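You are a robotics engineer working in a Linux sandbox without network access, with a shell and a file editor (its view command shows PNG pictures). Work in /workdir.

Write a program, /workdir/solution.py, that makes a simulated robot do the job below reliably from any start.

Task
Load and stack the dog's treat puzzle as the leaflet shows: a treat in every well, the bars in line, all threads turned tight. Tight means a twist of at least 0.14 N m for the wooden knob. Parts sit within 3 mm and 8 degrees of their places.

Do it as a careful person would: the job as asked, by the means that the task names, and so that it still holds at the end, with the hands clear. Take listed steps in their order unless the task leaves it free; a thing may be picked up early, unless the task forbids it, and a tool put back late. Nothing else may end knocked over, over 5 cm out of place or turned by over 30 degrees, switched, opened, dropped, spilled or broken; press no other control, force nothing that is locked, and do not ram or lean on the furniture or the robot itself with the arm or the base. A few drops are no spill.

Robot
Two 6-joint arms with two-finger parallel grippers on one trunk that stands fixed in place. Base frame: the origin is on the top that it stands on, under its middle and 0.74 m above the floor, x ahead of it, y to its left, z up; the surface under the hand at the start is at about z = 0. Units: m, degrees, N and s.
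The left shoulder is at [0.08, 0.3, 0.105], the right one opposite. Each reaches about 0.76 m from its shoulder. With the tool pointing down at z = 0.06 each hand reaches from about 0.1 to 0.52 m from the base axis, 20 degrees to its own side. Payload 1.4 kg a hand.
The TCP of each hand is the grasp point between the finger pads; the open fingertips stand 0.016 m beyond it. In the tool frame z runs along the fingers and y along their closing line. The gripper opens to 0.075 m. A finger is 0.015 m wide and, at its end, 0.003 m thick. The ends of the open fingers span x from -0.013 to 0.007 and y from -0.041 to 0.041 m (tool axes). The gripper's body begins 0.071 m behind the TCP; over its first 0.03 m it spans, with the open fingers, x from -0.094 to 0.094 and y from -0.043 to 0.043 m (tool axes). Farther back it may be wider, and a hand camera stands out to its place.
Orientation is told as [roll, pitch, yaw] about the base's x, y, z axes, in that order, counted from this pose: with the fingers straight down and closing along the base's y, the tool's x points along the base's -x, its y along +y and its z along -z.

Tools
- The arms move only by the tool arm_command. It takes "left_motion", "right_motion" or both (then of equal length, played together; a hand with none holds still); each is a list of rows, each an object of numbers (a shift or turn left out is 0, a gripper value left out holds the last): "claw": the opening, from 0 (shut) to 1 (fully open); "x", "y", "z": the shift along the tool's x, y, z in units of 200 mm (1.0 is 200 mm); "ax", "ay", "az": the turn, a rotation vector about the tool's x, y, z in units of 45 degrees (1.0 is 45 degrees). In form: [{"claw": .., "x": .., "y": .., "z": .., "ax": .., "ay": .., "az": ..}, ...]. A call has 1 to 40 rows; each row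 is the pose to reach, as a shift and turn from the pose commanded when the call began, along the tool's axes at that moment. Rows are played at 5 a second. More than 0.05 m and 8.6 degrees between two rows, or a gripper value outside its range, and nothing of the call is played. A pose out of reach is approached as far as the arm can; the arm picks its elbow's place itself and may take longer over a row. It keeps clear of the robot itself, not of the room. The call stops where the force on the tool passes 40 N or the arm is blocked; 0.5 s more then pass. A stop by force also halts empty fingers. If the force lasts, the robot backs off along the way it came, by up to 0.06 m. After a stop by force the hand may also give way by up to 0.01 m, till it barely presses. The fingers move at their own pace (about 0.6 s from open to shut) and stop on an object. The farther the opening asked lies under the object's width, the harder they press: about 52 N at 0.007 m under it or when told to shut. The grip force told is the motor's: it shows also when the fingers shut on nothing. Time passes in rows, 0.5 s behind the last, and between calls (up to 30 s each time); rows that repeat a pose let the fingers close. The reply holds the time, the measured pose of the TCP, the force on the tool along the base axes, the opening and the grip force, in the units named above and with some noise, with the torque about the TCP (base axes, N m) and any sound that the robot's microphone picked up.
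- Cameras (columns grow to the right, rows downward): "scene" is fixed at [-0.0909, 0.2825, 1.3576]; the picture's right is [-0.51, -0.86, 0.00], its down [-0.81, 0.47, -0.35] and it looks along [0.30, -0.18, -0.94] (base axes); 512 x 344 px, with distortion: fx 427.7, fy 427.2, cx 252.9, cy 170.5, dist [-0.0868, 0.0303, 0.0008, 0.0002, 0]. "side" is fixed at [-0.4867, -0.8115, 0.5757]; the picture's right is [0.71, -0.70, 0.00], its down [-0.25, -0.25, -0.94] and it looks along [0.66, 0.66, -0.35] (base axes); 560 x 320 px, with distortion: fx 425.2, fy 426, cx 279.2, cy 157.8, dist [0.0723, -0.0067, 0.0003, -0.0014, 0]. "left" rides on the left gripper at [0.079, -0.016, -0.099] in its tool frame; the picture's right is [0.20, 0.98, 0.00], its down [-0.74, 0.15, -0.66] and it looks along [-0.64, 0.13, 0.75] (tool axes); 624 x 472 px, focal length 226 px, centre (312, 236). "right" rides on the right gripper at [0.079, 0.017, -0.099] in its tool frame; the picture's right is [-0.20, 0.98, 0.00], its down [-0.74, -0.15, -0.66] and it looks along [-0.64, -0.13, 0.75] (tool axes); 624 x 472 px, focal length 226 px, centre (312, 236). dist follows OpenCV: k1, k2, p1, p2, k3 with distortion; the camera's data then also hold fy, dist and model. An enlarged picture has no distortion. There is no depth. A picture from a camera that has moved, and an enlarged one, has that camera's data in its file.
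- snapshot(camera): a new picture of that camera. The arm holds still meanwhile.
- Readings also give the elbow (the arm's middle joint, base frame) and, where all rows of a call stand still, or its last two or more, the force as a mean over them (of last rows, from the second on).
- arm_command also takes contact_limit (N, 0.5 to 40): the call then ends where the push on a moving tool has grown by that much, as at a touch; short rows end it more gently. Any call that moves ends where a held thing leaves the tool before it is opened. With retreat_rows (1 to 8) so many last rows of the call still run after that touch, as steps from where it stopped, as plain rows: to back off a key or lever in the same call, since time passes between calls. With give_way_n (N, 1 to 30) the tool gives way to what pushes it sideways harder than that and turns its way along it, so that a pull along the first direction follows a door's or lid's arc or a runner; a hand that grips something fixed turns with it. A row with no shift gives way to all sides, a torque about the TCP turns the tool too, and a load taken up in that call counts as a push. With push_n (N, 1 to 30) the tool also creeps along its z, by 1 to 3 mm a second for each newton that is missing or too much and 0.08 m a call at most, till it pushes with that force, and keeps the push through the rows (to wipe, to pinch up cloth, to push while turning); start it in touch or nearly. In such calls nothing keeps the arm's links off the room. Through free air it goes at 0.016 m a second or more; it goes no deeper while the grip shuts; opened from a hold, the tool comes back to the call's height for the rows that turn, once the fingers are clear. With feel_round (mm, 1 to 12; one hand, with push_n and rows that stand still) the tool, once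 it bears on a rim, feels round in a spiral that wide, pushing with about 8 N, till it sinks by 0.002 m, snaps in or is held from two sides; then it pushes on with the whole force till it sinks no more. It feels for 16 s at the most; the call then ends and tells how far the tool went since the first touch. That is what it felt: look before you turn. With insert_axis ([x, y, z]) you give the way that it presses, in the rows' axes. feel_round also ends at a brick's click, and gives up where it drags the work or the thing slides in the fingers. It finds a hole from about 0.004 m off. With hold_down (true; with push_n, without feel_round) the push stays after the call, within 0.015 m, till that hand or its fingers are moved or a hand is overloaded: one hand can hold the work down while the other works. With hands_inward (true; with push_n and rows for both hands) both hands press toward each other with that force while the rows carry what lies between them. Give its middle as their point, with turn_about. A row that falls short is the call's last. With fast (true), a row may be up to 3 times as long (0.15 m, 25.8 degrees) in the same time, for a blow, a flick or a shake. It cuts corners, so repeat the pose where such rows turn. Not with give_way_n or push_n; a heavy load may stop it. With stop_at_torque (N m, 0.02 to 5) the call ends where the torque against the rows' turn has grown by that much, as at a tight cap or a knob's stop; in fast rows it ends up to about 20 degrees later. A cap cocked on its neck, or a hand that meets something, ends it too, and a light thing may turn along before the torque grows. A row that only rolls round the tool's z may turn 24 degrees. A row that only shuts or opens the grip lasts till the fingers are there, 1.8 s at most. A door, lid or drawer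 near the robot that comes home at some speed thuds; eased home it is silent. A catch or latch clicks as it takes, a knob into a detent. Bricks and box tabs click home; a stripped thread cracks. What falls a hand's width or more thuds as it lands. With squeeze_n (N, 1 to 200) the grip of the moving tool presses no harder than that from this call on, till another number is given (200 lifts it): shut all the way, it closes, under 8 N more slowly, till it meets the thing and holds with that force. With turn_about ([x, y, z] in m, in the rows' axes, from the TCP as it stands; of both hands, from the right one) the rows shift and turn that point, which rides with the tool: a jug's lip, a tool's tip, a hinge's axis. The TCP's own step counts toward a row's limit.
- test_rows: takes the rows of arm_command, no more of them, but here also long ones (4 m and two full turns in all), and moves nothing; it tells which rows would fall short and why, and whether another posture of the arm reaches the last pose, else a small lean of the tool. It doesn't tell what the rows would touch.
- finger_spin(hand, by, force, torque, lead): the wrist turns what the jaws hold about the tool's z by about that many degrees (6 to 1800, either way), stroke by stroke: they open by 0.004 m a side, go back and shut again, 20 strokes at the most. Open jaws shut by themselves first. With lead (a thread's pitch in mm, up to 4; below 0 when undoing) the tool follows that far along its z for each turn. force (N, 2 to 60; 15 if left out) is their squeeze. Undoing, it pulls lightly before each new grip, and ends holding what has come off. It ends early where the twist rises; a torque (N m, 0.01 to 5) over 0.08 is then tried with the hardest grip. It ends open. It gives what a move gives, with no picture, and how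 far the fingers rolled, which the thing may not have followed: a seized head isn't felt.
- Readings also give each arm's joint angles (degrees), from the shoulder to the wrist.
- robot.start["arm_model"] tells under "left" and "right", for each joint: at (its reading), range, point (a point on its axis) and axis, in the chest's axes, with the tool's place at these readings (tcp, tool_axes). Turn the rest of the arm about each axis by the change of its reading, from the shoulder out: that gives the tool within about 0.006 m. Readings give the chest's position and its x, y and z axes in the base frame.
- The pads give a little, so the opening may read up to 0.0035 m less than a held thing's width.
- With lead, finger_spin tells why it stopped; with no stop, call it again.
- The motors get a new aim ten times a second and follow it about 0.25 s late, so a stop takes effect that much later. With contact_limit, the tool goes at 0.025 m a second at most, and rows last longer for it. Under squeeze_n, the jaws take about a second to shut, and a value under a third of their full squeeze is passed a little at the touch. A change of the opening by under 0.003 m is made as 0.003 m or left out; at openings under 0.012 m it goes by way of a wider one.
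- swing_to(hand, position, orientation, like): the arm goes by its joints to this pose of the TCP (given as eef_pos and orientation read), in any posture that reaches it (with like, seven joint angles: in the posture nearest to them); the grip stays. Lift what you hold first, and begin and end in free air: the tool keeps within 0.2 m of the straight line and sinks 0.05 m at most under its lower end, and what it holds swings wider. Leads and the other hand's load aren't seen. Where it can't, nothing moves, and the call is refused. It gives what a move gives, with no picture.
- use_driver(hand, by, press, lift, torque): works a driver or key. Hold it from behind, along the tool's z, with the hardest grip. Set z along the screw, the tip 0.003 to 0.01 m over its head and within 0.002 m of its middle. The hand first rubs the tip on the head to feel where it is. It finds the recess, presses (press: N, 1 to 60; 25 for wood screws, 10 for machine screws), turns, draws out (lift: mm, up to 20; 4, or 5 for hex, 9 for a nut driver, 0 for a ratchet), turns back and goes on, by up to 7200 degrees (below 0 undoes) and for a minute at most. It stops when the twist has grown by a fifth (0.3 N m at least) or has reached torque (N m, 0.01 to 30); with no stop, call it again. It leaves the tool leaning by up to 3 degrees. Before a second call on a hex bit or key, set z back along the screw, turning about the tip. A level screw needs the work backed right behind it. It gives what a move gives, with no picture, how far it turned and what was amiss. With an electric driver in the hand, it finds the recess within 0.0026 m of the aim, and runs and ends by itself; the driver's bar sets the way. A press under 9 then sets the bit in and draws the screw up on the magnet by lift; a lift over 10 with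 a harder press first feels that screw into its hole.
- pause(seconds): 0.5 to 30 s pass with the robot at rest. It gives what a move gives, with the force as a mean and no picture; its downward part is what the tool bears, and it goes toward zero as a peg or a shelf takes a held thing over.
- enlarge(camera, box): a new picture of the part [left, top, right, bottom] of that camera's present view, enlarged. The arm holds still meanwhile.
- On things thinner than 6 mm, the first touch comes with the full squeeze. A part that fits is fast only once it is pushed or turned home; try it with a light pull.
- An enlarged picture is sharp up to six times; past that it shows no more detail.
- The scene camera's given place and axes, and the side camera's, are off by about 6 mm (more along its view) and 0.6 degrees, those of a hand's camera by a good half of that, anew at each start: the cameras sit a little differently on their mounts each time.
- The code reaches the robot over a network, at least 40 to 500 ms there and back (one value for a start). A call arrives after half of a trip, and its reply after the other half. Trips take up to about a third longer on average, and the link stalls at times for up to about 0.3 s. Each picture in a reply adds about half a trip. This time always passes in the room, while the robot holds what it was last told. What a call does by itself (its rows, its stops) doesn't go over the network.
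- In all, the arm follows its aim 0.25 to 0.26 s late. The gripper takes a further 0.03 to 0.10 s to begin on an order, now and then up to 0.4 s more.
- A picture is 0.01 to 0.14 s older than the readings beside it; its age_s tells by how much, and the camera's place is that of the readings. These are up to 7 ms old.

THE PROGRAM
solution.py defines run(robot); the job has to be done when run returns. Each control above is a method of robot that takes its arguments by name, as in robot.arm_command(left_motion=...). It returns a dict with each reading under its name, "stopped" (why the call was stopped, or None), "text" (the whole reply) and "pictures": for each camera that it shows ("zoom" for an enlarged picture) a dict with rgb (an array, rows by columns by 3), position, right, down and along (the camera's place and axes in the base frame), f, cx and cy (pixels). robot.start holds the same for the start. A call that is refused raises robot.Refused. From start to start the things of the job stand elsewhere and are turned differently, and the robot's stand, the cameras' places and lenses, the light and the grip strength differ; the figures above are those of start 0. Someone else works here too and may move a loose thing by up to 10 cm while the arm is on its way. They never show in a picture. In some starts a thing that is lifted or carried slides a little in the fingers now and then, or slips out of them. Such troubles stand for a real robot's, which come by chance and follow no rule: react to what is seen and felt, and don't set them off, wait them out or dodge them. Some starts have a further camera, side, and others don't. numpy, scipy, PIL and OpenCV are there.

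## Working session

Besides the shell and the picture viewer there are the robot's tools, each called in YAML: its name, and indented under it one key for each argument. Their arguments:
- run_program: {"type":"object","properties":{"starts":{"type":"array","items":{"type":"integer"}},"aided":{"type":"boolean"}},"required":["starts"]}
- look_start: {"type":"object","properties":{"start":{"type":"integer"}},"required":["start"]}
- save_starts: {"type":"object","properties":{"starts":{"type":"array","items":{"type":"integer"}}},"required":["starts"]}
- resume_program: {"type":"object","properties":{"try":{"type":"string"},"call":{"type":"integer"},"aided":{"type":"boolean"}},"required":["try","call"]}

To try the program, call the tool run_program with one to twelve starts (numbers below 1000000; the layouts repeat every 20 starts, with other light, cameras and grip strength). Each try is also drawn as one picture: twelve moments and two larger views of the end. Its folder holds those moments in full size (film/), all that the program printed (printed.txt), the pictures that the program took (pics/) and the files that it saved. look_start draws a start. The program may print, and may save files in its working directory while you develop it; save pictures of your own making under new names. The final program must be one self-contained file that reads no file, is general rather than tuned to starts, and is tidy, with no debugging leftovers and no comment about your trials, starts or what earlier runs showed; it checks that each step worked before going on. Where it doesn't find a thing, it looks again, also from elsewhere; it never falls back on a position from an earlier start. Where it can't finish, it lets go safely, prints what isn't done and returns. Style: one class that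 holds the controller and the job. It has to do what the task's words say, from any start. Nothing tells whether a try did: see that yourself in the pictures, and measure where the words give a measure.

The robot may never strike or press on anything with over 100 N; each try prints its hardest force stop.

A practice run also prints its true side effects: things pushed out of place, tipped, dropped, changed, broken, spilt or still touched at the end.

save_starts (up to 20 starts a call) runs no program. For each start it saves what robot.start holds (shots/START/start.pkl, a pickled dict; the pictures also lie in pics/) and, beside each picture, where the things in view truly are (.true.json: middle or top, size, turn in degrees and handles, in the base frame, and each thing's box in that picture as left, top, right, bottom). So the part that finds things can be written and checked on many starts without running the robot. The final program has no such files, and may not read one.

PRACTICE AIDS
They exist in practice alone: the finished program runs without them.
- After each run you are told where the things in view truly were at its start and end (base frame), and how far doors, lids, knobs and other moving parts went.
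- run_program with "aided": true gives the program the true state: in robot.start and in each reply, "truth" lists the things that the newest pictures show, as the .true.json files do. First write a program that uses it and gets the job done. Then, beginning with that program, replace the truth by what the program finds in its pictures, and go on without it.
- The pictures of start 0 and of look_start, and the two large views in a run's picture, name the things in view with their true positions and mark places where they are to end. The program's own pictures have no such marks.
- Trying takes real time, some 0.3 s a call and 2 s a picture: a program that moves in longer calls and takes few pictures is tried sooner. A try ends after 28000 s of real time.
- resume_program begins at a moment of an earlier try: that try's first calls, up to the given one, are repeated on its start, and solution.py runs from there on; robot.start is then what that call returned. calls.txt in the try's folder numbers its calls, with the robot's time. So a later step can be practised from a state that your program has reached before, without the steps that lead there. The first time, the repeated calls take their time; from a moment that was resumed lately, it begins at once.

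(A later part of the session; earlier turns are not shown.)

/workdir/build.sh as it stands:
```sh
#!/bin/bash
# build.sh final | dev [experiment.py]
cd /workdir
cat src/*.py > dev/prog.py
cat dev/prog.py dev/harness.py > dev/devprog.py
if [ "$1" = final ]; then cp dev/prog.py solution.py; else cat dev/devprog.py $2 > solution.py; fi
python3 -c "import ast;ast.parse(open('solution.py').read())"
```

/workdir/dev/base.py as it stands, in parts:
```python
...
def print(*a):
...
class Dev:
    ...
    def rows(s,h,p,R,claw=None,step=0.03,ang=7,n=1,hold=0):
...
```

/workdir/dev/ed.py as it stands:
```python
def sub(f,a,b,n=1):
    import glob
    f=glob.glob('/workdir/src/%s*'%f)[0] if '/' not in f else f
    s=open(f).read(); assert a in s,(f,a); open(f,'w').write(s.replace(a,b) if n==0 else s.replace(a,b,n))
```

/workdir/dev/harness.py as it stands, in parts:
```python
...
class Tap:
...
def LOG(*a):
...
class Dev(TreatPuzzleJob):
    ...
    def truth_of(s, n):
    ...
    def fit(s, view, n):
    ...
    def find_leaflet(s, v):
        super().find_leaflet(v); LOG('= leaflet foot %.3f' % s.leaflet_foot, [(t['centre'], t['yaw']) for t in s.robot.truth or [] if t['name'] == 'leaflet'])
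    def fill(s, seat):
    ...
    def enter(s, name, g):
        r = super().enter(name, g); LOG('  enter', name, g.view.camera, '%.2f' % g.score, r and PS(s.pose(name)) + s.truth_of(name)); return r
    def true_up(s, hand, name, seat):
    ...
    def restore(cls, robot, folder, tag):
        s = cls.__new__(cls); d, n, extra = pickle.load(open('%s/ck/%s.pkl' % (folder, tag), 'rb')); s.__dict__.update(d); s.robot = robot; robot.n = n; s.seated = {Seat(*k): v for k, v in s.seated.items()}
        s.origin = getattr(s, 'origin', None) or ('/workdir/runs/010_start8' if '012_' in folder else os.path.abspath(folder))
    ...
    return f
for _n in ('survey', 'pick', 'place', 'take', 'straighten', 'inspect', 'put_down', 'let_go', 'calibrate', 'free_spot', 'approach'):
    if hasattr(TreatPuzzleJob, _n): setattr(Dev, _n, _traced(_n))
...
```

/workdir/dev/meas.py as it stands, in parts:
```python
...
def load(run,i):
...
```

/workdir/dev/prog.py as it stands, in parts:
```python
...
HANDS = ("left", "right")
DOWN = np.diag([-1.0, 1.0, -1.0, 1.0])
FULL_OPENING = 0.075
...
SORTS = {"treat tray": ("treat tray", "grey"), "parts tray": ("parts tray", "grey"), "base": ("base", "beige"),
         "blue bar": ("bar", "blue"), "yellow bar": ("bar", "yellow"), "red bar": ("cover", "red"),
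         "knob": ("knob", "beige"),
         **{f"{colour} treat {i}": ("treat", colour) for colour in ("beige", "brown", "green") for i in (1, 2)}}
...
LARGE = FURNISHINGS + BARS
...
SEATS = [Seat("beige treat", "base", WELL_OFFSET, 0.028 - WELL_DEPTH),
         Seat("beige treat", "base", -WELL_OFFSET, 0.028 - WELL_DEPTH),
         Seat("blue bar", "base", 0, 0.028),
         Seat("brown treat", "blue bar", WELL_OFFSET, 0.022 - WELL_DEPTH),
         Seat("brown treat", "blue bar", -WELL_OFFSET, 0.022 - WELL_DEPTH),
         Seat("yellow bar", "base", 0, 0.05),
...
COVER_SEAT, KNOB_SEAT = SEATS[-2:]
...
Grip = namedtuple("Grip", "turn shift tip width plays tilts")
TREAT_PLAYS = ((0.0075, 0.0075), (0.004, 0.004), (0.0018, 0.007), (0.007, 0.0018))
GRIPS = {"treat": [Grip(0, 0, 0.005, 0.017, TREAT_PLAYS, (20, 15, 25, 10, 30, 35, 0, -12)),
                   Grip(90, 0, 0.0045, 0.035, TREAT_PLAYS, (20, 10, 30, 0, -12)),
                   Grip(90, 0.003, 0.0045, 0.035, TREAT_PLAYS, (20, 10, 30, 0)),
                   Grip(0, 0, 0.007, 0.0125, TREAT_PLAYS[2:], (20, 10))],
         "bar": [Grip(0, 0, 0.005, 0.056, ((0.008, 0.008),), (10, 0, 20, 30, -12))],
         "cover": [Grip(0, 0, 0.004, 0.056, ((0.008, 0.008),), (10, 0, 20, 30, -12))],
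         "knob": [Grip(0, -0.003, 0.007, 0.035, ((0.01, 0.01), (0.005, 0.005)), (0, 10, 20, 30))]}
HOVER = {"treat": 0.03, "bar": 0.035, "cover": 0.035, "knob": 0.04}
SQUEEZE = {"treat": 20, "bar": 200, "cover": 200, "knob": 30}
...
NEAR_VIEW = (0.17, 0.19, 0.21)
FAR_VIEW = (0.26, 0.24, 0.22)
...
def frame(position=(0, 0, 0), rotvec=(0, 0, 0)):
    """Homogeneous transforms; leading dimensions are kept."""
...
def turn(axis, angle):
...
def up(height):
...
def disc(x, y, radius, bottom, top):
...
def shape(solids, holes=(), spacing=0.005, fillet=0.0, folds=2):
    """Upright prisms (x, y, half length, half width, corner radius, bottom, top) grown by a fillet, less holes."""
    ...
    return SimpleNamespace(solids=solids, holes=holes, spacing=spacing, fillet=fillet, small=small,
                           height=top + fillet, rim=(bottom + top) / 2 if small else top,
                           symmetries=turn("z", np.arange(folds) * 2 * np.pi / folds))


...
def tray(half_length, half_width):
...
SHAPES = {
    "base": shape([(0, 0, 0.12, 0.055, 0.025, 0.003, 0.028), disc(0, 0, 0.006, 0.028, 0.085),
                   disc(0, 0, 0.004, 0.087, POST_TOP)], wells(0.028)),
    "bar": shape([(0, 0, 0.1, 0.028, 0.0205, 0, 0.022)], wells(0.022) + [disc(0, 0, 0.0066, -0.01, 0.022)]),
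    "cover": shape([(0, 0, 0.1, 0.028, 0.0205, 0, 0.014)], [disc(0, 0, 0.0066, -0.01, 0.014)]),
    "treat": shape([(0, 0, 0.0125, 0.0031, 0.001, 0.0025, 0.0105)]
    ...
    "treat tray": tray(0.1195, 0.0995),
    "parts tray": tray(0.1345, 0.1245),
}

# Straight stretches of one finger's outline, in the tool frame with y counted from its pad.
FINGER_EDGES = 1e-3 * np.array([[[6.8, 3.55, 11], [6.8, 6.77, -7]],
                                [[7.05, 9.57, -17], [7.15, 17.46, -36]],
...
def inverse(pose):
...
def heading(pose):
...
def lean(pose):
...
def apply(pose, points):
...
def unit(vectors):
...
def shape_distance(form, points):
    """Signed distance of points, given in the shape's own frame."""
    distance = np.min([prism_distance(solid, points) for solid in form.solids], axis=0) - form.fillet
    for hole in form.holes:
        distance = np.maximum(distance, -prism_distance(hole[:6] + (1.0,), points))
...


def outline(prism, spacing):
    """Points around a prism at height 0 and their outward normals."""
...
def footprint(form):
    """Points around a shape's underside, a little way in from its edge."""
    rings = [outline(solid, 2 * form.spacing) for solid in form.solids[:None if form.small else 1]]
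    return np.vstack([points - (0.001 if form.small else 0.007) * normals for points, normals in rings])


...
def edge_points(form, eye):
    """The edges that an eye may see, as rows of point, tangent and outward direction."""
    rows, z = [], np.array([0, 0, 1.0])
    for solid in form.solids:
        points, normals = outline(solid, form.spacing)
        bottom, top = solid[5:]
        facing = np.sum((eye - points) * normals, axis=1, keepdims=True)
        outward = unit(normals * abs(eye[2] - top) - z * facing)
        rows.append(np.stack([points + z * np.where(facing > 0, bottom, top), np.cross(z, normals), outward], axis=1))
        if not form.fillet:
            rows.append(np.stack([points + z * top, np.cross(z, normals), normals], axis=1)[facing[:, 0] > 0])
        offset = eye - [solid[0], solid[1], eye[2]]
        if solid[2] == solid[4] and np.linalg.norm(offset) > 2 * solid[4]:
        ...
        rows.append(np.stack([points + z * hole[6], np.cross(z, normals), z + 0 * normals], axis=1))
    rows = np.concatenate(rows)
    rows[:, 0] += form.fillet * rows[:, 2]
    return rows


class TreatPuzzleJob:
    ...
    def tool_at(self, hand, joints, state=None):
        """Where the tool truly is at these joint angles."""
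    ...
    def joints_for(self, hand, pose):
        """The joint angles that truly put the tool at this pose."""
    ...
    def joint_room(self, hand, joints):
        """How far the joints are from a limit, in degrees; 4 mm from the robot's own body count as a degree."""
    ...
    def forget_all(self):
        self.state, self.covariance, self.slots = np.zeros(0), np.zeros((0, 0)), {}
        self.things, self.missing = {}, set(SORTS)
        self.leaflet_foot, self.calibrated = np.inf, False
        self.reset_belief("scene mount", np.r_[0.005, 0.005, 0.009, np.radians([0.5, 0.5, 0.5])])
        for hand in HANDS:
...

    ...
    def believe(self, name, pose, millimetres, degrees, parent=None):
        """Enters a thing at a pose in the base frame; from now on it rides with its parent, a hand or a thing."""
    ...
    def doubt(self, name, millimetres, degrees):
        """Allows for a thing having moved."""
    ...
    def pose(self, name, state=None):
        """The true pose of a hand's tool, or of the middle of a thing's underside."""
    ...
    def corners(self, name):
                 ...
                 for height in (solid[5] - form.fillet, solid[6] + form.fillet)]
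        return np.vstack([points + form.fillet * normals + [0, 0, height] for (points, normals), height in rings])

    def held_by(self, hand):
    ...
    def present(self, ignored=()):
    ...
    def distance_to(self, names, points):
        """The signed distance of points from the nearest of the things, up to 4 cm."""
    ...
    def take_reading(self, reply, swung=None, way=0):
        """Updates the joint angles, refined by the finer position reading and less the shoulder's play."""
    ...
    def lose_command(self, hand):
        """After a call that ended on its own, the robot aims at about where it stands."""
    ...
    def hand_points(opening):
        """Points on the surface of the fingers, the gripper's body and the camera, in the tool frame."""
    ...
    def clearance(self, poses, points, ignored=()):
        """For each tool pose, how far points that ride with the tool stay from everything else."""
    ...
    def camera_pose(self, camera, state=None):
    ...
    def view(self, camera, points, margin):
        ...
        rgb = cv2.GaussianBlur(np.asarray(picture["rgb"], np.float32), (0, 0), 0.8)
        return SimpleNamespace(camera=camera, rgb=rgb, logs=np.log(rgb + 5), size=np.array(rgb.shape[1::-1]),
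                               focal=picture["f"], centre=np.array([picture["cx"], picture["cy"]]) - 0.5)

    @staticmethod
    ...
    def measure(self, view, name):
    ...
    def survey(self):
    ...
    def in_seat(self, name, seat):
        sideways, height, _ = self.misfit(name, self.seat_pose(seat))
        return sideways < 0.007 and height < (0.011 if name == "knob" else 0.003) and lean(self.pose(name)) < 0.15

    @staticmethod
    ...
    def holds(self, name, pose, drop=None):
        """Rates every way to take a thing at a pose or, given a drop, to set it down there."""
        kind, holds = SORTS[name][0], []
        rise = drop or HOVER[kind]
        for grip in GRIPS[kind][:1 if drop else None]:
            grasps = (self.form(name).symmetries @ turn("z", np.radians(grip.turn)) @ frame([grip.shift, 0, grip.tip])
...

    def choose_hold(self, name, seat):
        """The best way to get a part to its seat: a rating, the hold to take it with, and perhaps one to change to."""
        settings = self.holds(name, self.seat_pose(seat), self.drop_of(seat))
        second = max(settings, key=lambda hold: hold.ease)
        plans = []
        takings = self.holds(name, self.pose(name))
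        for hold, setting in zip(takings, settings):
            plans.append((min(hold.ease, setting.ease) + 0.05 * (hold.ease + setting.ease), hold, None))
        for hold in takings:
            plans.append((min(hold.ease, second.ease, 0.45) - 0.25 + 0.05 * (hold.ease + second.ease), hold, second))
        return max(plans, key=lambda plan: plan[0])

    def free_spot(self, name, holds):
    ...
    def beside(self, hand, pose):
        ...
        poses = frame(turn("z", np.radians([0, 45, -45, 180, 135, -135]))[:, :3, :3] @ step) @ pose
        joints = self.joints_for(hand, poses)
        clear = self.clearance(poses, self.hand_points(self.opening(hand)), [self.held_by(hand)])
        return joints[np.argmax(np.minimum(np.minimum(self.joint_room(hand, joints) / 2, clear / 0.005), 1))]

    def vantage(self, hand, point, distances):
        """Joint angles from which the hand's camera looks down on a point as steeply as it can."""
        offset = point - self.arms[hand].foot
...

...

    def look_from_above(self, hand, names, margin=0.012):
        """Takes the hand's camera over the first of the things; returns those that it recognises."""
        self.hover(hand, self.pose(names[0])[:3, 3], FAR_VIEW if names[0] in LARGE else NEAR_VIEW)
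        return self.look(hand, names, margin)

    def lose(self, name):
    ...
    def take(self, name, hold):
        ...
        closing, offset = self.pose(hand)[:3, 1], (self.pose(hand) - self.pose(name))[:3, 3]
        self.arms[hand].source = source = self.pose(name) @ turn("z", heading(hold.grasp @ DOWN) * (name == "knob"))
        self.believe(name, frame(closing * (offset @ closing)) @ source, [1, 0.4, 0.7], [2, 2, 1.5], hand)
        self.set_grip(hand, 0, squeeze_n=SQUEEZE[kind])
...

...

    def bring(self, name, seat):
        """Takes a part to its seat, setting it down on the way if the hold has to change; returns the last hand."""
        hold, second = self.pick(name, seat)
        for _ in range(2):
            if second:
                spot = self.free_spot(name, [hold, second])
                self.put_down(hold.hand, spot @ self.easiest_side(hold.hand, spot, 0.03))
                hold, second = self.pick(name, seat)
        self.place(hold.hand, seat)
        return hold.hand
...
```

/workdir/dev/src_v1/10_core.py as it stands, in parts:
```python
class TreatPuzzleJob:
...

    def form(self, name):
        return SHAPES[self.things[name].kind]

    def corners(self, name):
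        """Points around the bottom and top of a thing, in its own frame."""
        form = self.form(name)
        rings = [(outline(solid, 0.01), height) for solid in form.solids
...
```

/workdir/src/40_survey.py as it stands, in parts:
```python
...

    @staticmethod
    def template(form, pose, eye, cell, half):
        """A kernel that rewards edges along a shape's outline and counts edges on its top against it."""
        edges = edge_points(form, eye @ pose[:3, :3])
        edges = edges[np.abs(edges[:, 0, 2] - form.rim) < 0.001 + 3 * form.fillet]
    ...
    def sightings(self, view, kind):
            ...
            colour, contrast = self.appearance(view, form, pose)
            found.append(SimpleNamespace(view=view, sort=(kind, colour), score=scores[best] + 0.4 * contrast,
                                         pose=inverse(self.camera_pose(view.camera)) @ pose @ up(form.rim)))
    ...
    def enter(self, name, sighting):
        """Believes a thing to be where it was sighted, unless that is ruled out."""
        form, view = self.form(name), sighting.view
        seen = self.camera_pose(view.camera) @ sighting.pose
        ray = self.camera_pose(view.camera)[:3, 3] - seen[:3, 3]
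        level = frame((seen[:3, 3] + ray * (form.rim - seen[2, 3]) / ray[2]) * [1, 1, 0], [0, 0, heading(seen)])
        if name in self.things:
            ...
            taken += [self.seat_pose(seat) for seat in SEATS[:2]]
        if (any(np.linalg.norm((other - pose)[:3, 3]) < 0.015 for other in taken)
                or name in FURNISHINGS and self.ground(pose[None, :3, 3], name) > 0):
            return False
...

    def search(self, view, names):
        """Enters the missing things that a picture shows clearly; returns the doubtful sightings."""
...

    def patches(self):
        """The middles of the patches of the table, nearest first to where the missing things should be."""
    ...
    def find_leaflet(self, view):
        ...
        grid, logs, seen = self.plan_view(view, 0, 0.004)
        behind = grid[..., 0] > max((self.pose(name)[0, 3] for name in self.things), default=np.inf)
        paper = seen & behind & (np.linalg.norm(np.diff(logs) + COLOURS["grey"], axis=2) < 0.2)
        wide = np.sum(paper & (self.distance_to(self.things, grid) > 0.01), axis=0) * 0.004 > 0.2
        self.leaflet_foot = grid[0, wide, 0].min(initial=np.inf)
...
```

```bash
cd /workdir && cp -r src dev/src_027 && python3 - <<'E'
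import sys,glob,re; sys.path.insert(0,'dev')
from ed import sub
# shapes with a posture
sub('00','''                           height=top + fillet, rim=(bottom + top) / 2 if small else top,
                           symmetries=turn("z", np.arange(folds) * 2 * np.pi / folds))
''','''                           height=top + fillet, rim=(bottom + top) / 2 if small else top, posture=np.eye(4),
                           symmetries=turn("z", np.arange(folds) * 2 * np.pi / folds))


def toppled(form, degrees, middle, folds):
    """A small shape rolled onto its side, with its middle at the given height."""
    posture = up(middle) @ turn("x", np.radians(degrees)) @ up(-form.rim)
    return SimpleNamespace(**dict(vars(form), posture=posture, rim=middle, height=1.5 * middle,
                                  symmetries=form.symmetries[:folds]))
''')
sub('00','''    "parts tray": tray(0.1345, 0.1245),
}
''','''    "parts tray": tray(0.1345, 0.1245),
}
SHAPES["toppled treat"] = toppled(SHAPES["treat"], 90, 0.0095, folds=2)
SHAPES["toppled knob"] = toppled(SHAPES["knob"], 71, 0.0184, folds=1)
''')
sub('00','''    """Signed distance of points, given in the shape's own frame."""
''','''    """Signed distance of points, given in the shape's own frame."""
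    points = apply(inverse(form.posture), points)
''')
sub('00','''    rings = [outline(solid, 2 * form.spacing) for solid in form.solids[:None if form.small else 1]]
    return np.vstack([points - (0.001 if form.small else 0.007) * normals for points, normals in rings])
''','''    rings = [(*outline(solid, 2 * form.spacing), [0, 0, height])
             for solid in form.solids[:None if form.small else 1] for height in solid[5:]]
    points = np.vstack([points - (0.001 if form.small else 0.007) * normals + lift for points, normals, lift in rings])
    return np.unique(apply(form.posture, points) * [1, 1, 0], axis=0)
''')
sub('00','''    rows, z = [], np.array([0, 0, 1.0])
''','''    rows, z, eye = [], np.array([0, 0, 1.0]), apply(inverse(form.posture), eye)[0]
''')
sub('00','''        facing = np.sum((eye - points) * normals, axis=1, keepdims=True)
        outward = unit(normals * abs(eye[2] - top) - z * facing)
        rows.append(np.stack([points + z * np.where(facing > 0, bottom, top), np.cross(z, normals), outward], axis=1))
        if not form.fillet:
            rows.append(np.stack([points + z * top, np.cross(z, normals), normals], axis=1)[facing[:, 0] > 0])
''','''        facing = np.sum((eye - points) * normals, axis=1)
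        for height, way in ((bottom, -z), (top, z)):
            beyond = (eye - z * height) @ way
            outward = unit(normals * abs(beyond) + np.outer(np.abs(facing), way))
            rows.append(np.stack([points + z * height, np.cross(z, normals), outward], axis=1)[facing * beyond < 0])
        if not form.fillet:
            rows.append(np.stack([points + z * top, np.cross(z, normals), normals], axis=1)[facing > 0])
''')
sub('00','''    rows = np.concatenate(rows)
    rows[:, 0] += form.fillet * rows[:, 2]
''','''    rows = np.concatenate(rows) @ form.posture[:3, :3].T
    rows[:, 0] += form.posture[:3, 3] + form.fillet * rows[:, 2]
''')
sub('00','''(0, 10, 20, 30))]}
''','''(0, 10, 20, 30))],
         **{kind: [Grip(90, 0, tip, 0.035, TREAT_PLAYS, (35, 30, 40)),
                   Grip(-90, -0.003, tip, 0.035, TREAT_PLAYS, (-20, -15, -25))]
            for kind, tip in (("toppled treat", 0.0045), ("toppled knob", 0.009))}}
RIGHTING_TURN = np.radians(57)
''')
# kinds
sub('10','''        self.things, self.missing = {}, set(SORTS)
''','''        self.things, self.missing = {}, set(SORTS)
        self.kinds = {name: kind for name, (kind, _) in SORTS.items()}
''')
sub('10','''    @staticmethod
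    def form(name):
        return SHAPES[SORTS[name][0]]
''','''    def form(self, name):
        return SHAPES[self.kinds[name]]

    def upright(self, name):
        return self.kinds[name] == SORTS[name][0]
''')
sub('10','''        return np.vstack([points + form.fillet * normals + [0, 0, height] for (points, normals), height in rings])
''','''        return apply(form.posture, np.vstack([points + form.fillet * normals + [0, 0, height]
                                              for (points, normals), height in rings]))
''')
sub('30','''        return SimpleNamespace(camera=camera, rgb=rgb, logs=np.log(rgb + 5), size=np.array(rgb.shape[1::-1]),
                               focal=picture["f"], centre=np.array([picture["cx"], picture["cy"]]) - 0.5)
''','''        return SimpleNamespace(camera=camera, pose=self.camera_pose(camera), rgb=rgb, logs=np.log(rgb + 5),
                               size=np.array(rgb.shape[1::-1]), focal=picture["f"],
                               centre=np.array([picture["cx"], picture["cy"]]) - 0.5)
''')
sub('40','''SimpleNamespace(view=view, sort=(kind, colour), score''','''SimpleNamespace(view=view, kind=kind, colour=colour, score''')
sub('40','''        form, view = self.form(name), sighting.view
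        seen = self.camera_pose(view.camera) @ sighting.pose
        ray = self.camera_pose(view.camera)[:3, 3] - seen[:3, 3]
''','''        self.kinds[name] = sighting.kind
        form, view = self.form(name), sighting.view
        camera = view.pose if view.camera in HANDS else self.camera_pose(view.camera)
        seen = camera @ sighting.pose
        ray = camera[:3, 3] - seen[:3, 3]
''')
sub('40','''        if (any(np.linalg.norm((other - pose)[:3, 3]) < 0.015 for other in taken)
''','''        if (pose[0, 3] > self.leaflet_foot or any(np.linalg.norm((other - pose)[:3, 3]) < 0.015 for other in taken)
''')
s=open('src/40_survey.py').read()
a=s.index('    def search(self'); b=s.index('    def patches(self')
s=s[:a]+'''    def postures(self, name):
        """The kinds to look for: a small thing that went missing may have toppled."""
        kind = SORTS[name][0]
        return [kind, "toppled " + kind] if name in self.things and name not in LARGE else [kind]

    def search(self, view, names):
        """Enters the missing things that a picture shows clearly; returns the doubtful sightings."""
        wanted = {name: self.postures(name) for name in names if name in self.missing}
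        found = [sighting for kind in set().union(*wanted.values()) for sighting in self.sightings(view, kind)
                 if sighting.score >= 0.4]
        doubtful = []
        for name, kinds in wanted.items():
            for sighting in found:
                if name not in self.missing or sighting.kind not in kinds or sighting.colour != SORTS[name][1]:
                    continue
                if len(kinds) > 1 or sighting.score < (0.85 if name in LARGE else 0.65):
                    doubtful.append((name, sighting))
                elif self.enter(name, sighting):
                    self.missing.remove(name)
                    self.measure(self.view_of(view.camera, [name]) if name in LARGE else view, name)
        return doubtful

    def check_sightings(self, doubtful):
        """Takes a close look at the likeliest of the doubtful sightings; at each place the best fitting one counts."""
        in_vain = 0
        for name, sighting in sorted(doubtful, key=lambda entry: -entry[1].score):
            if in_vain < 5 and name in self.missing and self.enter(name, sighting):
                view = self.view_from_above(self.nearer_hand(self.pose(name)), [name], 0.025)
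                rivals = [rival for other, rival in doubtful
                          if other == name and np.linalg.norm((rival.pose - sighting.pose)[:3, 3]) < 0.015]
                self.enter(name, max(rivals, key=lambda rival: self.enter(name, rival) and self.fit(view, name)[0]))
                if self.measure(view, name):
                    self.missing.remove(name)
                else:
                    in_vain += 1

'''+s[b:]
open('src/40_survey.py','w').write(s)
sub('40','''max((self.pose(name)[0, 3] for name in self.things), default=np.inf)''','''max((self.pose(name)[0, 3] for name in self.present()), default=np.inf)''')
sub('40','self.distance_to(self.things, grid)','self.distance_to(self.present(), grid)')
sub('50','''        return sideways < 0.007 and height < (0.011 if name == "knob" else 0.003) and lean(self.pose(name)) < 0.15
''','''        level = self.upright(name) and lean(self.pose(name)) < 0.15
        return level and sideways < 0.007 and height < (0.011 if name == "knob" else 0.003)
''')
sub('50','''        kind, holds = SORTS[name][0], []
        rise = drop or HOVER[kind]
        for grip in GRIPS[kind][:1 if drop else None]:''','''        rise, holds = drop or HOVER[SORTS[name][0]], []
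        for grip in GRIPS[self.kinds[name]][:1 if drop else None]:''')
sub('50','''        settings = self.holds(name, self.seat_pose(seat), self.drop_of(seat))
        second = max(settings, key=lambda hold: hold.ease)
        plans = []
        takings = self.holds(name, self.pose(name))
''','''        takings = self.holds(name, self.pose(name))
        if not self.upright(name):
            return max(((hold.ease, hold, None) for hold in takings), key=lambda plan: plan[0])
        settings = self.holds(name, self.seat_pose(seat), self.drop_of(seat))
        second = max(settings, key=lambda hold: hold.ease)
        plans = []
''')
sub('50','''        joints = self.joints_for(hand, poses)
        clear = self.clearance(poses, self.hand_points(FULL_OPENING))
        return joints[np.argmax(np.minimum(np.minimum(self.joint_room(hand, joints) / 4, clear / 0.02), 1))]
''','''        joints = self.joints_for(hand, poses)
        clear = self.clearance(self.tool_at(hand, joints), self.hand_points(FULL_OPENING))
        best = np.argmax(np.minimum(np.minimum(self.joint_room(hand, joints) / 4, clear / 0.02), 1))
        return joints[best] if clear[best] > 0.003 else self.arms[hand].joints
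''')
sub('50','''"""Joint angles from which the hand's camera looks down on a point as steeply as it can."""''','''"""Joint angles from which the hand's camera looks down on a point as steeply as there is room for."""''')
sub('60','''    def look_from_above(self, hand, names, margin=0.012):
        """Takes the hand's camera over the first of the things; returns those that it recognises."""
        self.hover(hand, self.pose(names[0])[:3, 3], FAR_VIEW if names[0] in LARGE else NEAR_VIEW)
        return self.look(hand, names, margin)
''','''    def view_from_above(self, hand, names, margin):
        self.hover(hand, self.pose(names[0])[:3, 3], FAR_VIEW if names[0] in LARGE else NEAR_VIEW)
        return self.view_of(hand, names, margin)

    def look_from_above(self, hand, names, margin=0.012):
        """Takes the hand's camera over the first of the things; returns those that it recognises."""
        view = self.view_from_above(hand, names, margin)
        return [name for name in names if self.measure(view, name)]
''')
sub('60','''        self.arms[hand].source = source = self.pose(name) @ turn("z", heading(hold.grasp @ DOWN) * (name == "knob"))
''','''        facing = heading(hold.grasp @ DOWN) if self.kinds[name] == "knob" else 0
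        self.arms[hand].source = source = self.pose(name) @ turn("z", facing)
''')
sub('60','''    def bring(self, name, seat):
        """Takes a part to its seat, setting it down on the way if the hold has to change; returns the last hand."""
        hold, second = self.pick(name, seat)
        for _ in range(2):
            if second:
                spot = self.free_spot(name, [hold, second])
                self.put_down(hold.hand, spot @ self.easiest_side(hold.hand, spot, 0.03))
                hold, second = self.pick(name, seat)
''','''    def set_aside(self, name, holds):
        """Sets a thing down from the first of the holds, where they all suit."""
        spot = self.free_spot(name, holds)
        self.put_down(holds[0].hand, spot @ self.easiest_side(holds[0].hand, spot, 0.03))

    def set_upright(self, name, seat):
        """Takes a toppled part up and sets it down tipped so far that it falls onto its underside."""
        hold = self.pick(name, seat)[0]
        middle = self.pose(name) @ up(self.form(name).rim) @ turn("x", np.sign(hold.grasp[1, 2]) * RIGHTING_TURN)
        self.kinds[name] = SORTS[name][0]
        self.believe(name, middle @ up(-self.form(name).rim - 0.003), [1, 1, 1], [1, 1, 1], hold.hand)
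        self.set_aside(name, [hold._replace(grasp=inverse(self.pose(name)) @ self.pose(hold.hand))])
        self.doubt(name, [4, 4, 0], [0, 0, 10])

    def bring(self, name, seat):
        """Takes a part to its seat, setting it down on the way if the hold has to change; returns the last hand."""
        if not self.upright(name):
            self.set_upright(name, seat)
        hold, second = self.pick(name, seat)
        for _ in range(2):
            if second:
                self.set_aside(name, [hold, second])
                hold, second = self.pick(name, seat)
''')
sub('/workdir/dev/harness.py',"s.__dict__.update(d);","s.kinds = {k: v[0] for k, v in SORTS.items()}; s.__dict__.update(d);")
sub('/workdir/dev/harness.py',"LOG('  enter', name, g.view.camera,","LOG('  enter', name, g.kind, g.view.camera,")
sub('/workdir/dev/harness.py',"'free_spot', 'approach')","'free_spot', 'approach', 'set_upright')")
sub('/workdir/dev/harness.py',"LOG('= leaflet foot","LOG('  leaflet foot")
E
awk '$1>=95 && $1<=135 {printf "%s:%s%s ",$1,$2,substr($4,1,1)}' runs/027_start103/calls.txt
```

```text
95:183.9e 96:184.5e 97:184.9e 98:186.4e 99:187.9e 100:195.3a 101:195.6e 102:198.4a 103:198.7e 104:204.7a 105:205.0e 106:205.5e 107:206.1e 108:206.8e 109:207.3e 110:207.9e 111:208.5e 112:208.9e 113:210.4e 114:211.9e 115:218.6a 116:218.9e 117:220.9a 118:222.9a 119:224.1a 120:226.9a 121:228.9a 122:232.8a 123:234.0a 124:237.1a 125:238.9a 126:240.9a 127:246.6a 128:255.1a 129:255.4e 130:258.4a 131:258.7e 132:261.9a 133:262.2e 134:265.2a 135:265.5e 
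```

```bash
cd /workdir && cat > dev/r.py <<'E'
def topple(j, name, seat, drop):
    kind = j.kinds[name]; old = GRIPS[kind]
    GRIPS[kind] = [Grip(90, 0, .0045 if kind == 'treat' else .014, .035, TREAT_PLAYS, (40, 36))]
    try:
        hold = max(j.holds(name, j.pose(name)), key=lambda h: h.ease)
    finally: GRIPS[kind] = old
    LOG('= topple', name, hold.ease)
    j.approach(name, hold); j.take(name, hold); h = hold.hand; j.move(h, up(.025) @ j.pose(h))
    side = (inverse(j.pose(name)) @ j.pose(h))[:3, 1]; rim = j.form(name).rim
    c = [j.pose(name) @ up(rim) @ frame(rotvec=side * np.radians(a)) @ up(-rim - drop) for a in (68, -68)]
    j.believe(name, max(c, key=lambda P: lean(inverse(P) @ j.pose(h))), [1, 1, 1], [1, 1, 1], h)
    j.set_aside(name, [hold._replace(grasp=inverse(j.pose(name)) @ j.pose(h))]); j.missing.add(name)
def fix(j, name, seat):
    j.survey(); LOG('= found', name, j.kinds[name], name in j.missing, j.truth_of(name))
    if not j.upright(name):
        j.set_upright(name, seat); LOG('= after', j.look_from_above(j.nearer_hand(j.pose(name)), [name], .02), j.truth_of(name))
def run(robot):
    tap = Tap(robot); now = robot.start
    tap.start = pickle.load(open('/workdir/runs/028_start103/replies.pkl', 'rb'))[2]
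    for p in tap.start['pictures'].values(): p['rgb'] = cv2.imdecode(p['rgb'], 1)
    j = Dev(tap); j.origin = '/workdir/runs/028_start103'; j.take_reading(now)
    for h in HANDS: j.lose_command(h)
    try:
        j.believe('beige treat 2', frame([.35, -.1, 0]), [1, 1, 1], [1, 1, 1])
        fix(j, 'beige treat 2', SEATS[1])
        for name, seat, drop in (('knob', KNOB_SEAT, .004), ('brown treat 1', SEATS[0], .004), ('knob', KNOB_SEAT, .03)):
            topple(j, name, seat, drop); fix(j, name, seat)
    except Exception: LOG(traceback.format_exc()); print('EXC', traceback.format_exc()[-400:])
E
./build.sh dev dev/r.py
```

```text
(no output)
```

resume_program:
  try: "027_start103"
  call: 104
  aided: true

```text
start 103: the program ran to its end; ended at 619 s after 165 calls; force stops 0; side effects: none; picture: runs/029_start103/film.png
truly, at the start (base frame, m): treat puzzle base middle [0.313, 0.054, 0.049], turned 167.0 degrees; beige dog treat middle [0.411, -0.101, 0.011], turned 75.0 degrees; beige dog treat middle [0.344, -0.214, 0.011], turned -138.0 degrees; blue treat bar middle [0.38, 0.38, 0.015], turned -90.0 degrees; brown dog treat middle [0.296, -0.125, 0.011], turned -86.0 degrees; brown dog treat middle [0.289, -0.293, 0.007], turned 172.0 degrees; yellow treat bar middle [0.465, 0.38, 0.015], turned -90.0 degrees; green dog treat middle [0.348, -0.129, 0.011], turned -95.0 degrees; green dog treat middle [0.444, -0.26, 0.011], turned -176.0 degrees; red cover bar middle [0.295, 0.38, 0.011], turned -90.0 degrees; wooden knob middle [0.452, -0.175, 0.02], turned 90.0 degrees; puzzle parts tray middle [0.38, 0.38, 0.007], turned -90.0 degrees; dog treat tray middle [0.37, -0.175, 0.007], turned -90.0 degrees; leaflet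 middle [0.636, 0.026, 0.133], turned -91.0 degrees
truly, at the end (base frame, m): treat puzzle base middle [0.313, 0.054, 0.049], turned 167.0 degrees; beige dog treat middle [0.247, 0.069, 0.018], turned -12.0 degrees; beige dog treat middle [0.354, -0.161, 0.014], turned -159.0 degrees; blue treat bar middle [0.38, 0.38, 0.015], turned -90.0 degrees; brown dog treat middle [0.296, -0.125, 0.011], turned -86.0 degrees; brown dog treat middle [0.299, -0.315, 0.007], turned -1.0 degrees; yellow treat bar middle [0.465, 0.38, 0.015], turned -90.0 degrees; green dog treat middle [0.349, -0.127, 0.011], turned -97.0 degrees; green dog treat middle [0.444, -0.26, 0.011], turned -176.0 degrees; red cover bar middle [0.295, 0.38, 0.011], turned -90.0 degrees; wooden knob middle [0.423, -0.208, 0.02], turned -172.0 degrees; dog treat tray middle [0.37, -0.175, 0.007], turned -90.0 degrees; leaflet middle [0.636, 0.026, 0.133], turned -91.0 degrees; puzzle parts tray middle [0.38, 0.38, 0.007], turned -90.0 degrees
```

```bash
cd /workdir && W=140 ./L 029_103 "^= |enter.*(beige treat 2|toppled)|see [0-9]+ [lr] (beige|knob|brown)|plan" 1 60
```

```text
 enter beige treat 2 treat scene 0.91 [245.3 69. 11. ] [0. -10.]vs truth [-1.7 -0. -0.5] yaw 2.0 tilt 0
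 enter beige treat 2 treat scene 0.91 [245.3 69. 11. ] [0. -10.]vs truth [-1.7 -0. -0.5] yaw 2.0 tilt 0
 see 31 l beige treat 2 100 q=0.73 [244.9 69.3 11. ] [0. -11.3] moved [-0.4 0.3 0. ] vs truth [-2.1 0.3 -0.5] yaw 0.7 tilt 0
 enter beige treat 2 treat scene 0.82 [244.5 69. 11. ] [0. -10.]vs truth [-2.5 -0. -0.5] yaw 2.0 tilt 0
 see 31 l beige treat 2 100 q=0.74 [244.8 69.3 11. ] [0. -11.3] moved [0.4 0.3 0. ] vs truth [-2.2 0.3 -0.5] yaw 0.7 tilt 0
 enter beige treat 2 treat scene 0.86 [245.3 69. 11. ] [0. -10.]vs truth [-1.7 -0. -0.5] yaw 2.0 tilt 0
 see 31 l beige treat 2 100 q=0.75 [244.9 69.3 11. ] [0. -11.4] moved [-0.4 0.3 0.1] vs truth [-2.1 0.3 -0.5] yaw 0.6 tilt 0
 enter beige treat 2 treat scene 0.86 [245.3 69. 11. ] [0. -10.]vs truth [-1.7 -0. -0.5] yaw 2.0 tilt 0
 see 31 l beige treat 2 100 q=0.73 [244.9 69.3 11. ] [0. -11.3] moved [-0.4 0.3 0. ] vs truth [-2.1 0.3 -0.5] yaw 0.7 tilt 0
= found beige treat 2 treat False vs truth [-2.1 0.3 -0.5] yaw 0.7 tilt 0
= topple knob 0.9982211940848624
 see 34 r knob 66 q=0.64 [449.5 -174.7 4. ] [0. 20.3] moved [0.6 2.3 -1. ] vs truth [-2.5 0.3 -0. ] yaw -69.7 tilt 0
 see 65 r knob 72 q=0.31 [416. -196.2 4. ] [0. -52.] moved [0.1 -0.5 -0.1] vs truth [-6. -0.2 -0. ] yaw -74.0 tilt 68
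 enter knob toppled knob scene 0.46 [421.6 -201.3 4. ] [0. 30.]vs truth [-0.4 -5.3 0. ] yaw 8.0 tilt 68
 see 65 r knob 79 q=0.62 [422.2 -202.4 4.1] [0. 31.9] moved [0.8 -1. 0.7] vs truth [0.2 -6.4 0.1] yaw 9.9 tilt 68
 see 65 r knob 72 q=0.30 [415.9 -195.9 4. ] [0. 29.1] moved [0.9 -3.7 -0.1] vs truth [-6.1 0.1 -0. ] yaw 7.1 tilt 68
 enter knob toppled knob scene 0.45 [422.4 -202.9 4. ] [0. 30.]vs truth [0.4 -6.9 0. ] yaw 8.0 tilt 68
 see 65 r knob 79 q=0.61 [422.2 -202.6 4.1] [0. 31.9] moved [-0.1 0.5 0.9] vs truth [0.2 -6.6 0.1] yaw 9.9 tilt 68
 see 65 r knob 72 q=0.33 [415.9 -196.1 4. ] [0. 28.8] moved [0.8 -2.2 -0.1] vs truth [-6.1 -0.1 -0. ] yaw 6.8 tilt 68
 enter knob toppled knob scene 0.42 [421.6 -202.9 4. ] [0. 30.]vs truth [-0.4 -6.9 0. ] yaw 8.0 tilt 68
 see 65 r knob 79 q=0.61 [422.3 -202.6 4.1] [0. 31.9] moved [0.8 0.6 0.7] vs truth [0.3 -6.6 0.1] yaw 9.9 tilt 68
 enter knob toppled knob scene 0.46 [421.6 -201.3 4. ] [0. 30.]vs truth [-0.4 -5.3 0. ] yaw 8.0 tilt 68
 see 65 r knob 79 q=0.60 [422.2 -202.4 4.1] [0. 31.9] moved [0.8 -1. 0.7] vs truth [0.2 -6.4 0.1] yaw 9.9 tilt 68
= found knob toppled knob False vs truth [0.2 -6.4 0.1] yaw 9.9 tilt 68
 plan knob 0.98 right ease 0.98 turn -90/-0.003 tilt -20 op 0.050 0.1s
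 see 67 r knob 79 q=0.57 [421.4 -201.2 4.1] [0. 31.1] moved [-0.7 1.4 0.4] vs truth [-0.6 -5.2 0.1] yaw 9.1 tilt 68
 see 77 r knob 75 q=0.88 [413.3 -200.4 3.8] [0.1 101.8] moved [-10.1 -0.6 -1. ] vs truth [0.2 -0.4 -0.2] yaw 34.8 tilt 0
= after ['knob'] vs truth [0.2 -0.4 -0.2] yaw 34.8 tilt 0
= topple brown treat 1 0.6152753694295663
 see 79 r brown treat 1 104 q=0.91 [289.7 -293.8 -0. ] [0. 172.1] moved [0.7 0.4 -0.3] vs truth [0.7 -0.8 -0.5] yaw 0.1 tilt 0
 enter brown treat 1 toppled treat scene 0.62 [298.4 -325.6 0. ] [0. -0.]vs truth [0.4 -1.6 -3.5] yaw 1.0 tilt 90
 see 107 r brown treat 1 166 q=0.95 [298.6 -324. 0.1] [0. -0.8] moved [0.2 1.9 0.5] vs truth [0.6 0. -3.4] yaw 0.2 tilt 90
 see 107 r brown treat 1 103 q=0.28 [299.3 -324.4 0. ] [0. 11.2] moved [0.1 3.1 0. ] vs truth [1.3 -0.4 -3.5] yaw 12.2 tilt 90
 see 107 r brown treat 1 103 q=0.24 [299.3 -324.4 0. ] [0. 11.2] moved [0.1 3.1 0.1] vs truth [1.3 -0.4 -3.5] yaw 12.2 tilt 90
 enter brown treat 1 toppled treat scene 0.60 [298.4 -325.6 0. ] [0. -0.]vs truth [0.4 -1.6 -3.5] yaw 1.0 tilt 90
 see 107 r brown treat 1 166 q=0.95 [298.6 -324. 0.1] [0. -0.8] moved [0.2 1.9 0.5] vs truth [0.6 0. -3.4] yaw 0.2 tilt 90
 see 107 r brown treat 1 103 q=0.28 [299.2 -324.4 0. ] [0. 11.2] moved [0. 3.1 0. ] vs truth [1.2 -0.4 -3.5] yaw 12.2 tilt 90
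 see 107 r brown treat 1 103 q=0.25 [299.4 -324.4 0. ] [0. 11.1] moved [0.3 3.1 0.1] vs truth [1.4 -0.4 -3.5] yaw 12.1 tilt 90
 enter brown treat 1 toppled treat scene 0.62 [298.4 -325.6 0. ] [0. -0.]vs truth [0.4 -1.6 -3.5] yaw 1.0 tilt 90
 see 107 r brown treat 1 166 q=0.95 [298.6 -324. 0.1] [0. -0.8] moved [0.2 1.9 0.5] vs truth [0.6 0. -3.4] yaw 0.2 tilt 90
= found brown treat 1 toppled treat False vs truth [0.6 0. -3.4] yaw 0.2 tilt 90
 plan brown treat 1 0.96 right ease 0.96 turn -90/-0.003 tilt -15 op 0.050 0.1s
 see 109 r brown treat 1 105 q=0.93 [298.6 -322.8 0.2] [0. -1.] moved [0.1 1.4 0.3] vs truth [0.6 1.2 -3.3] yaw 0.0 tilt 90
 see 119 r brown treat 1 104 q=0.96 [299.6 -315.7 0. ] [0.1 -0.9] moved [-0.9 2.6 0.1] vs truth [0.6 -0.7 -0.5] yaw 0.1 tilt 0
= after ['brown treat 1'] vs truth [0.6 -0.7 -0.5] yaw 0.1 tilt 0
= topple knob 0.9995888812107947
 see 121 r knob 66 q=0.63 [416.8 -200.2 3.7] [0.1 101.7] moved [3.6 1. -0.2] vs truth [3.8 -0.3 -0.3] yaw 34.7 tilt 0
 see 152 r knob 75 q=0.27 [411.2 -196.5 4. ] [0. -90.3] moved [4.3 -6.9 0.1] vs truth [-2.8 -2.5 -0. ] yaw -76.3 tilt 68
 enter knob toppled knob scene 0.51 [416. -201.3 4. ] [0. -0.]vs truth [2. -7.3 0. ] yaw 14.0 tilt 68
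 see 152 r knob 80 q=0.78 [415.1 -201.3 4.1] [0. -0.7] moved [-1. -0.1 0.3] vs truth [1.1 -7.3 0.1] yaw 13.3 tilt 68
 see 152 r knob 75 q=0.30 [411.3 -196.8 4. ] [0. 15.8] moved [3.5 -5.5 -0.1] vs truth [-2.7 -2.8 -0. ] yaw 29.8 tilt 68
 enter knob toppled knob scene 0.47 [416.8 -202.9 4. ] [0. -0.]vs truth [2.8 -8.9 0. ] yaw 14.0 tilt 68
 see 152 r knob 80 q=0.78 [415.1 -201.5 4.1] [0. -0.7] moved [-1.9 1.5 0.4] vs truth [1.1 -7.5 0.1] yaw 13.3 tilt 68
 see 152 r knob 75 q=0.32 [411.6 -196.4 3.9] [0. 15.4] moved [-1.3 -7.8 -0.3] vs truth [-2.4 -2.4 -0.1] yaw 29.4 tilt 68
 enter knob toppled knob scene 0.48 [416. -202.1 4. ] [0. -0.]vs truth [2. -8.1 0. ] yaw 14.0 tilt 68
 see 152 r knob 80 q=0.78 [415. -201.4 4.1] [0. -0.8] moved [-1.1 0.7 0.4] vs truth [1. -7.4 0.1] yaw 13.2 tilt 68
 enter knob toppled knob scene 0.51 [416. -201.3 4. ] [0. -0.]vs truth [2. -7.3 0. ] yaw 14.0 tilt 68
 see 152 r knob 80 q=0.78 [415.1 -201.3 4.1] [0. -0.7] moved [-1. -0.1 0.4] vs truth [1.1 -7.3 0.1] yaw 13.3 tilt 68
= found knob toppled knob False vs truth [1.1 -7.3 0.1] yaw 13.3 tilt 68
 plan knob 0.97 right ease 0.97 turn 90/0 tilt 35 op 0.050 0.1s
```

```bash
cd /workdir && ./L 029_103 "^= after|see 1[56]. r" 7 12; cat dev/cr.py | head -20; python3 dev/cr.py 4 029_103:65 029_103:67 029_103:152 029_103:34
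```

```text
 see 152 r knob 75 q=0.32 [411.6 -196.4 3.9] [0. 15.4] moved [-1.3 -7.8 -0.3] vs truth [-2.4 -2.4 -0.1] yaw 29.4 tilt 68
 see 152 r knob 80 q=0.78 [415. -201.4 4.1] [0. -0.8] moved [-1.1 0.7 0.4] vs truth [1. -7.4 0.1] yaw 13.2 tilt 68
 see 152 r knob 80 q=0.78 [415.1 -201.3 4.1] [0. -0.7] moved [-1. -0.1 0.4] vs truth [1.1 -7.3 0.1] yaw 13.3 tilt 68
 see 154 r knob 68 q=0.76 [415.9 -200.1 4. ] [0. -1.2] moved [0.7 1.1 -0.6] vs truth [1.9 -6.1 -0. ] yaw 12.8 tilt 68
 see 165 r knob 72 q=0.81 [423.5 -207.2 3.8] [0. -152.9] moved [5.2 -9.2 -0.6] vs truth [0.5 0.7 -0.2] yaw 19.1 tilt 0
= after ['knob'] vs truth [0.5 0.7 -0.2] yaw 19.1 tilt 0
# cr.py cols run:call[b] ... : cropped fits, prior red, posterior cyan
import sys; sys.path.insert(0,'dev')
from fr import *
ims=[]; S=330
for a in sys.argv[2:]:
    r,c=a.split(':'); j,v,n=Dev.restore(SimpleNamespace(),'runs/'+r.replace('_','_start'),'f'+c); j.__class__=TreatPuzzleJob
    def pts():
        E=j.visible_edges(v,n); return j.pixels(v,apply(inverse(j.camera_pose(v.camera))@j.pose(n),E[:,0]))
    p0=pts(); q,j.state,_=j.fit(v,n); p1=pts(); P=j.pixels(v,apply(inverse(j.camera_pose(v.camera))@j.pose(n),j.corners(n))); P=np.clip(P,0,v.size)
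    mid=(P.min(0)+P.max(0))/2; k=S/(np.ptp(P,axis=0).max()*1.3)
    im=cv2.warpAffine((255*(np.clip(v.rgb[...,::-1],0,255)/255)**.7).astype(np.uint8),np.c_[np.eye(2)*k,S/2-k*mid],(S,S),flags=cv2.INTER_CUBIC)
    for p,col in ((p0,(0,0,255)),(p1,(255,255,0))):
        for u in (p-mid)*k+S/2: cv2.circle(im,tuple(int(x) for x in u*16),14,col,-1,cv2.LINE_AA,4)
    cv2.putText(im,'%s %.2f'%(a,q),(3,14),0,.5,(255,255,255),1); ims.append(im)
c=int(sys.argv[1]); ims+=[ims[0]*0]*(-len(ims)%c)
cv2.imwrite('view/m.png',np.vstack([np.hstack(ims[i:i+c]) for i in range(0,len(ims),c)]))Traceback (most recent call last):
  File "/workdir/dev/cr.py", line 6, in <module>
    r,c=a.split(':'); j,v,n=Dev.restore(SimpleNamespace(),'runs/'+r.replace('_','_start'),'f'+c); j.__class__=TreatPuzzleJob
                            ~~~~~~~~~~~^^^^^^^^^^^^^^^^^^^^^^^^^^^^^^^^^^^^^^^^^^^^^^^^^^^^^^^^^
  File "/workdir/dev/devprog.py", line 1581, in restore
    s = cls.__new__(cls); d, n, extra = pickle.load(open('%s/ck/%s.pkl' % (folder, tag), 'rb')); s.kinds = {k: v[0] for k, v in SORTS.items()}; s.__dict__.update(d); s.robot = robot; robot.n = n; s.seated = {Seat(*k): v for k, v in s.seated.items()}
                                                    ~~~~^^^^^^^^^^^^^^^^^^^^^^^^^^^^^^^^^^^^^^
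FileNotFoundError: [Errno 2] No such file or directory: 'runs/029_start103/ck/f65.pkl'
```

View /workdir/view/m.png

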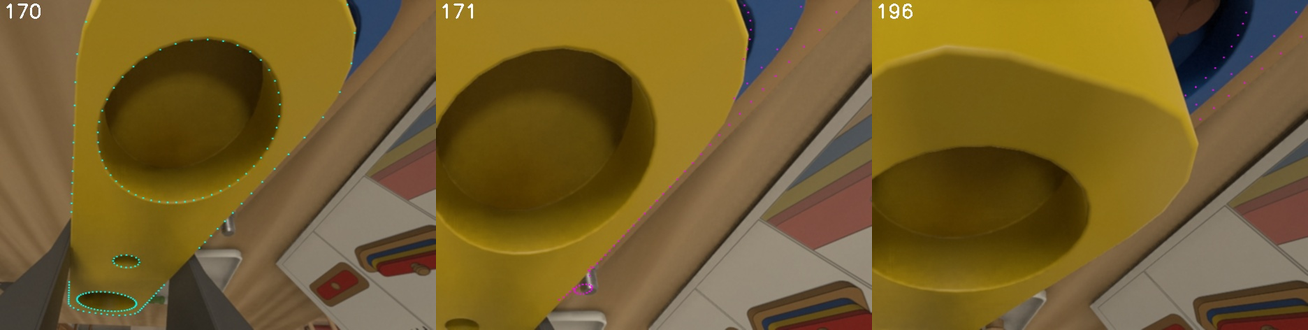

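```bash
cd /workdir && python3 dev/cr.py 4 029_103:065b 029_103:067 029_103:152b 029_103:034
```

```text
(no output)
```

View /workdir/view/m.png

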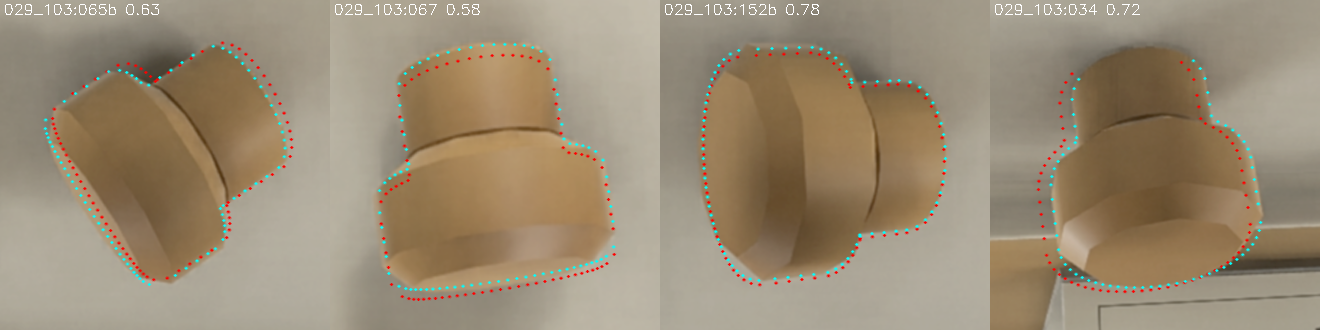

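```bash
cd /workdir && export OMP_NUM_THREADS=1 OPENBLAS_NUM_THREADS=1; cat > dev/t4.py <<'E'
import sys,glob,re; sys.path.insert(0,'dev')
from fr import *
C=[]
for run in sorted(glob.glob('runs/02[59]*'))+['runs/028_start103']:
    seen=set()
    for l in open(run+'/log.txt'):
        m=re.match(r'  see (\d+) [lr] knob \d+ q=(\S+)',l)
        if m and float(m[2])>.5 and m[1] not in seen:
            seen.add(m[1])
            for tag in ('','b'):
                j,v,n=Dev.restore(SimpleNamespace(),run,'f%03d'%int(m[1])+tag); j.__class__=TreatPuzzleJob
                if n=='knob' and j.fit(v,n)[0]>.5: C.append((j,v)); break
top=[c for c in C if not c[0].upright('knob')]; C=top+[c for c in C if c[0].upright('knob')][::2]; print(len(top),len(C))
def ev(p):
    r,b,t,rs,bs,f=np.array(p)*1e-3
    SHAPES['knob']=shape([disc(0,0,r-f,b+f,t-f),disc(0,0,rs-f,bs+f,.016)],spacing=.0015,fillet=f,folds=12)
    rim=SHAPES['knob'].rim; a=np.radians(68); SHAPES['toppled knob']=toppled(SHAPES['knob'],68,.0115*np.sin(a)+rim*np.cos(a),1)
    q=[j.fit(v,'knob')[0] for j,v in C]; return np.mean(q[:len(top)]),np.mean(q[len(top):]),min(q)
p=[17.5,15,31.5,12,-.8,3]; sc=lambda e:e[0]+2*e[1]; best=ev(p); print(best)
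for rnd in range(2):
  for i,st in enumerate((.25,.7,.5,.4,.5,.7)):
    for s in (1,-1):
        c=list(p); c[i]=round(c[i]+s*st,2); e=ev(c)
        if sc(e)>sc(best)+.004: p,best=c,e; print(p,np.round(e,2).tolist(),flush=True); break
E
timeout 570 python3 dev/t4.py
```

```text
4 30
(np.float64(0.7896827662510341), np.float64(0.7928837057581705), np.float64(0.5377597580469267))
[17.25, 15, 31.5, 12, -0.8, 3] [0.82, 0.83, 0.62]
[17.25, 15, 31.5, 12, -0.8, 3.7] [0.82, 0.83, 0.64]
```

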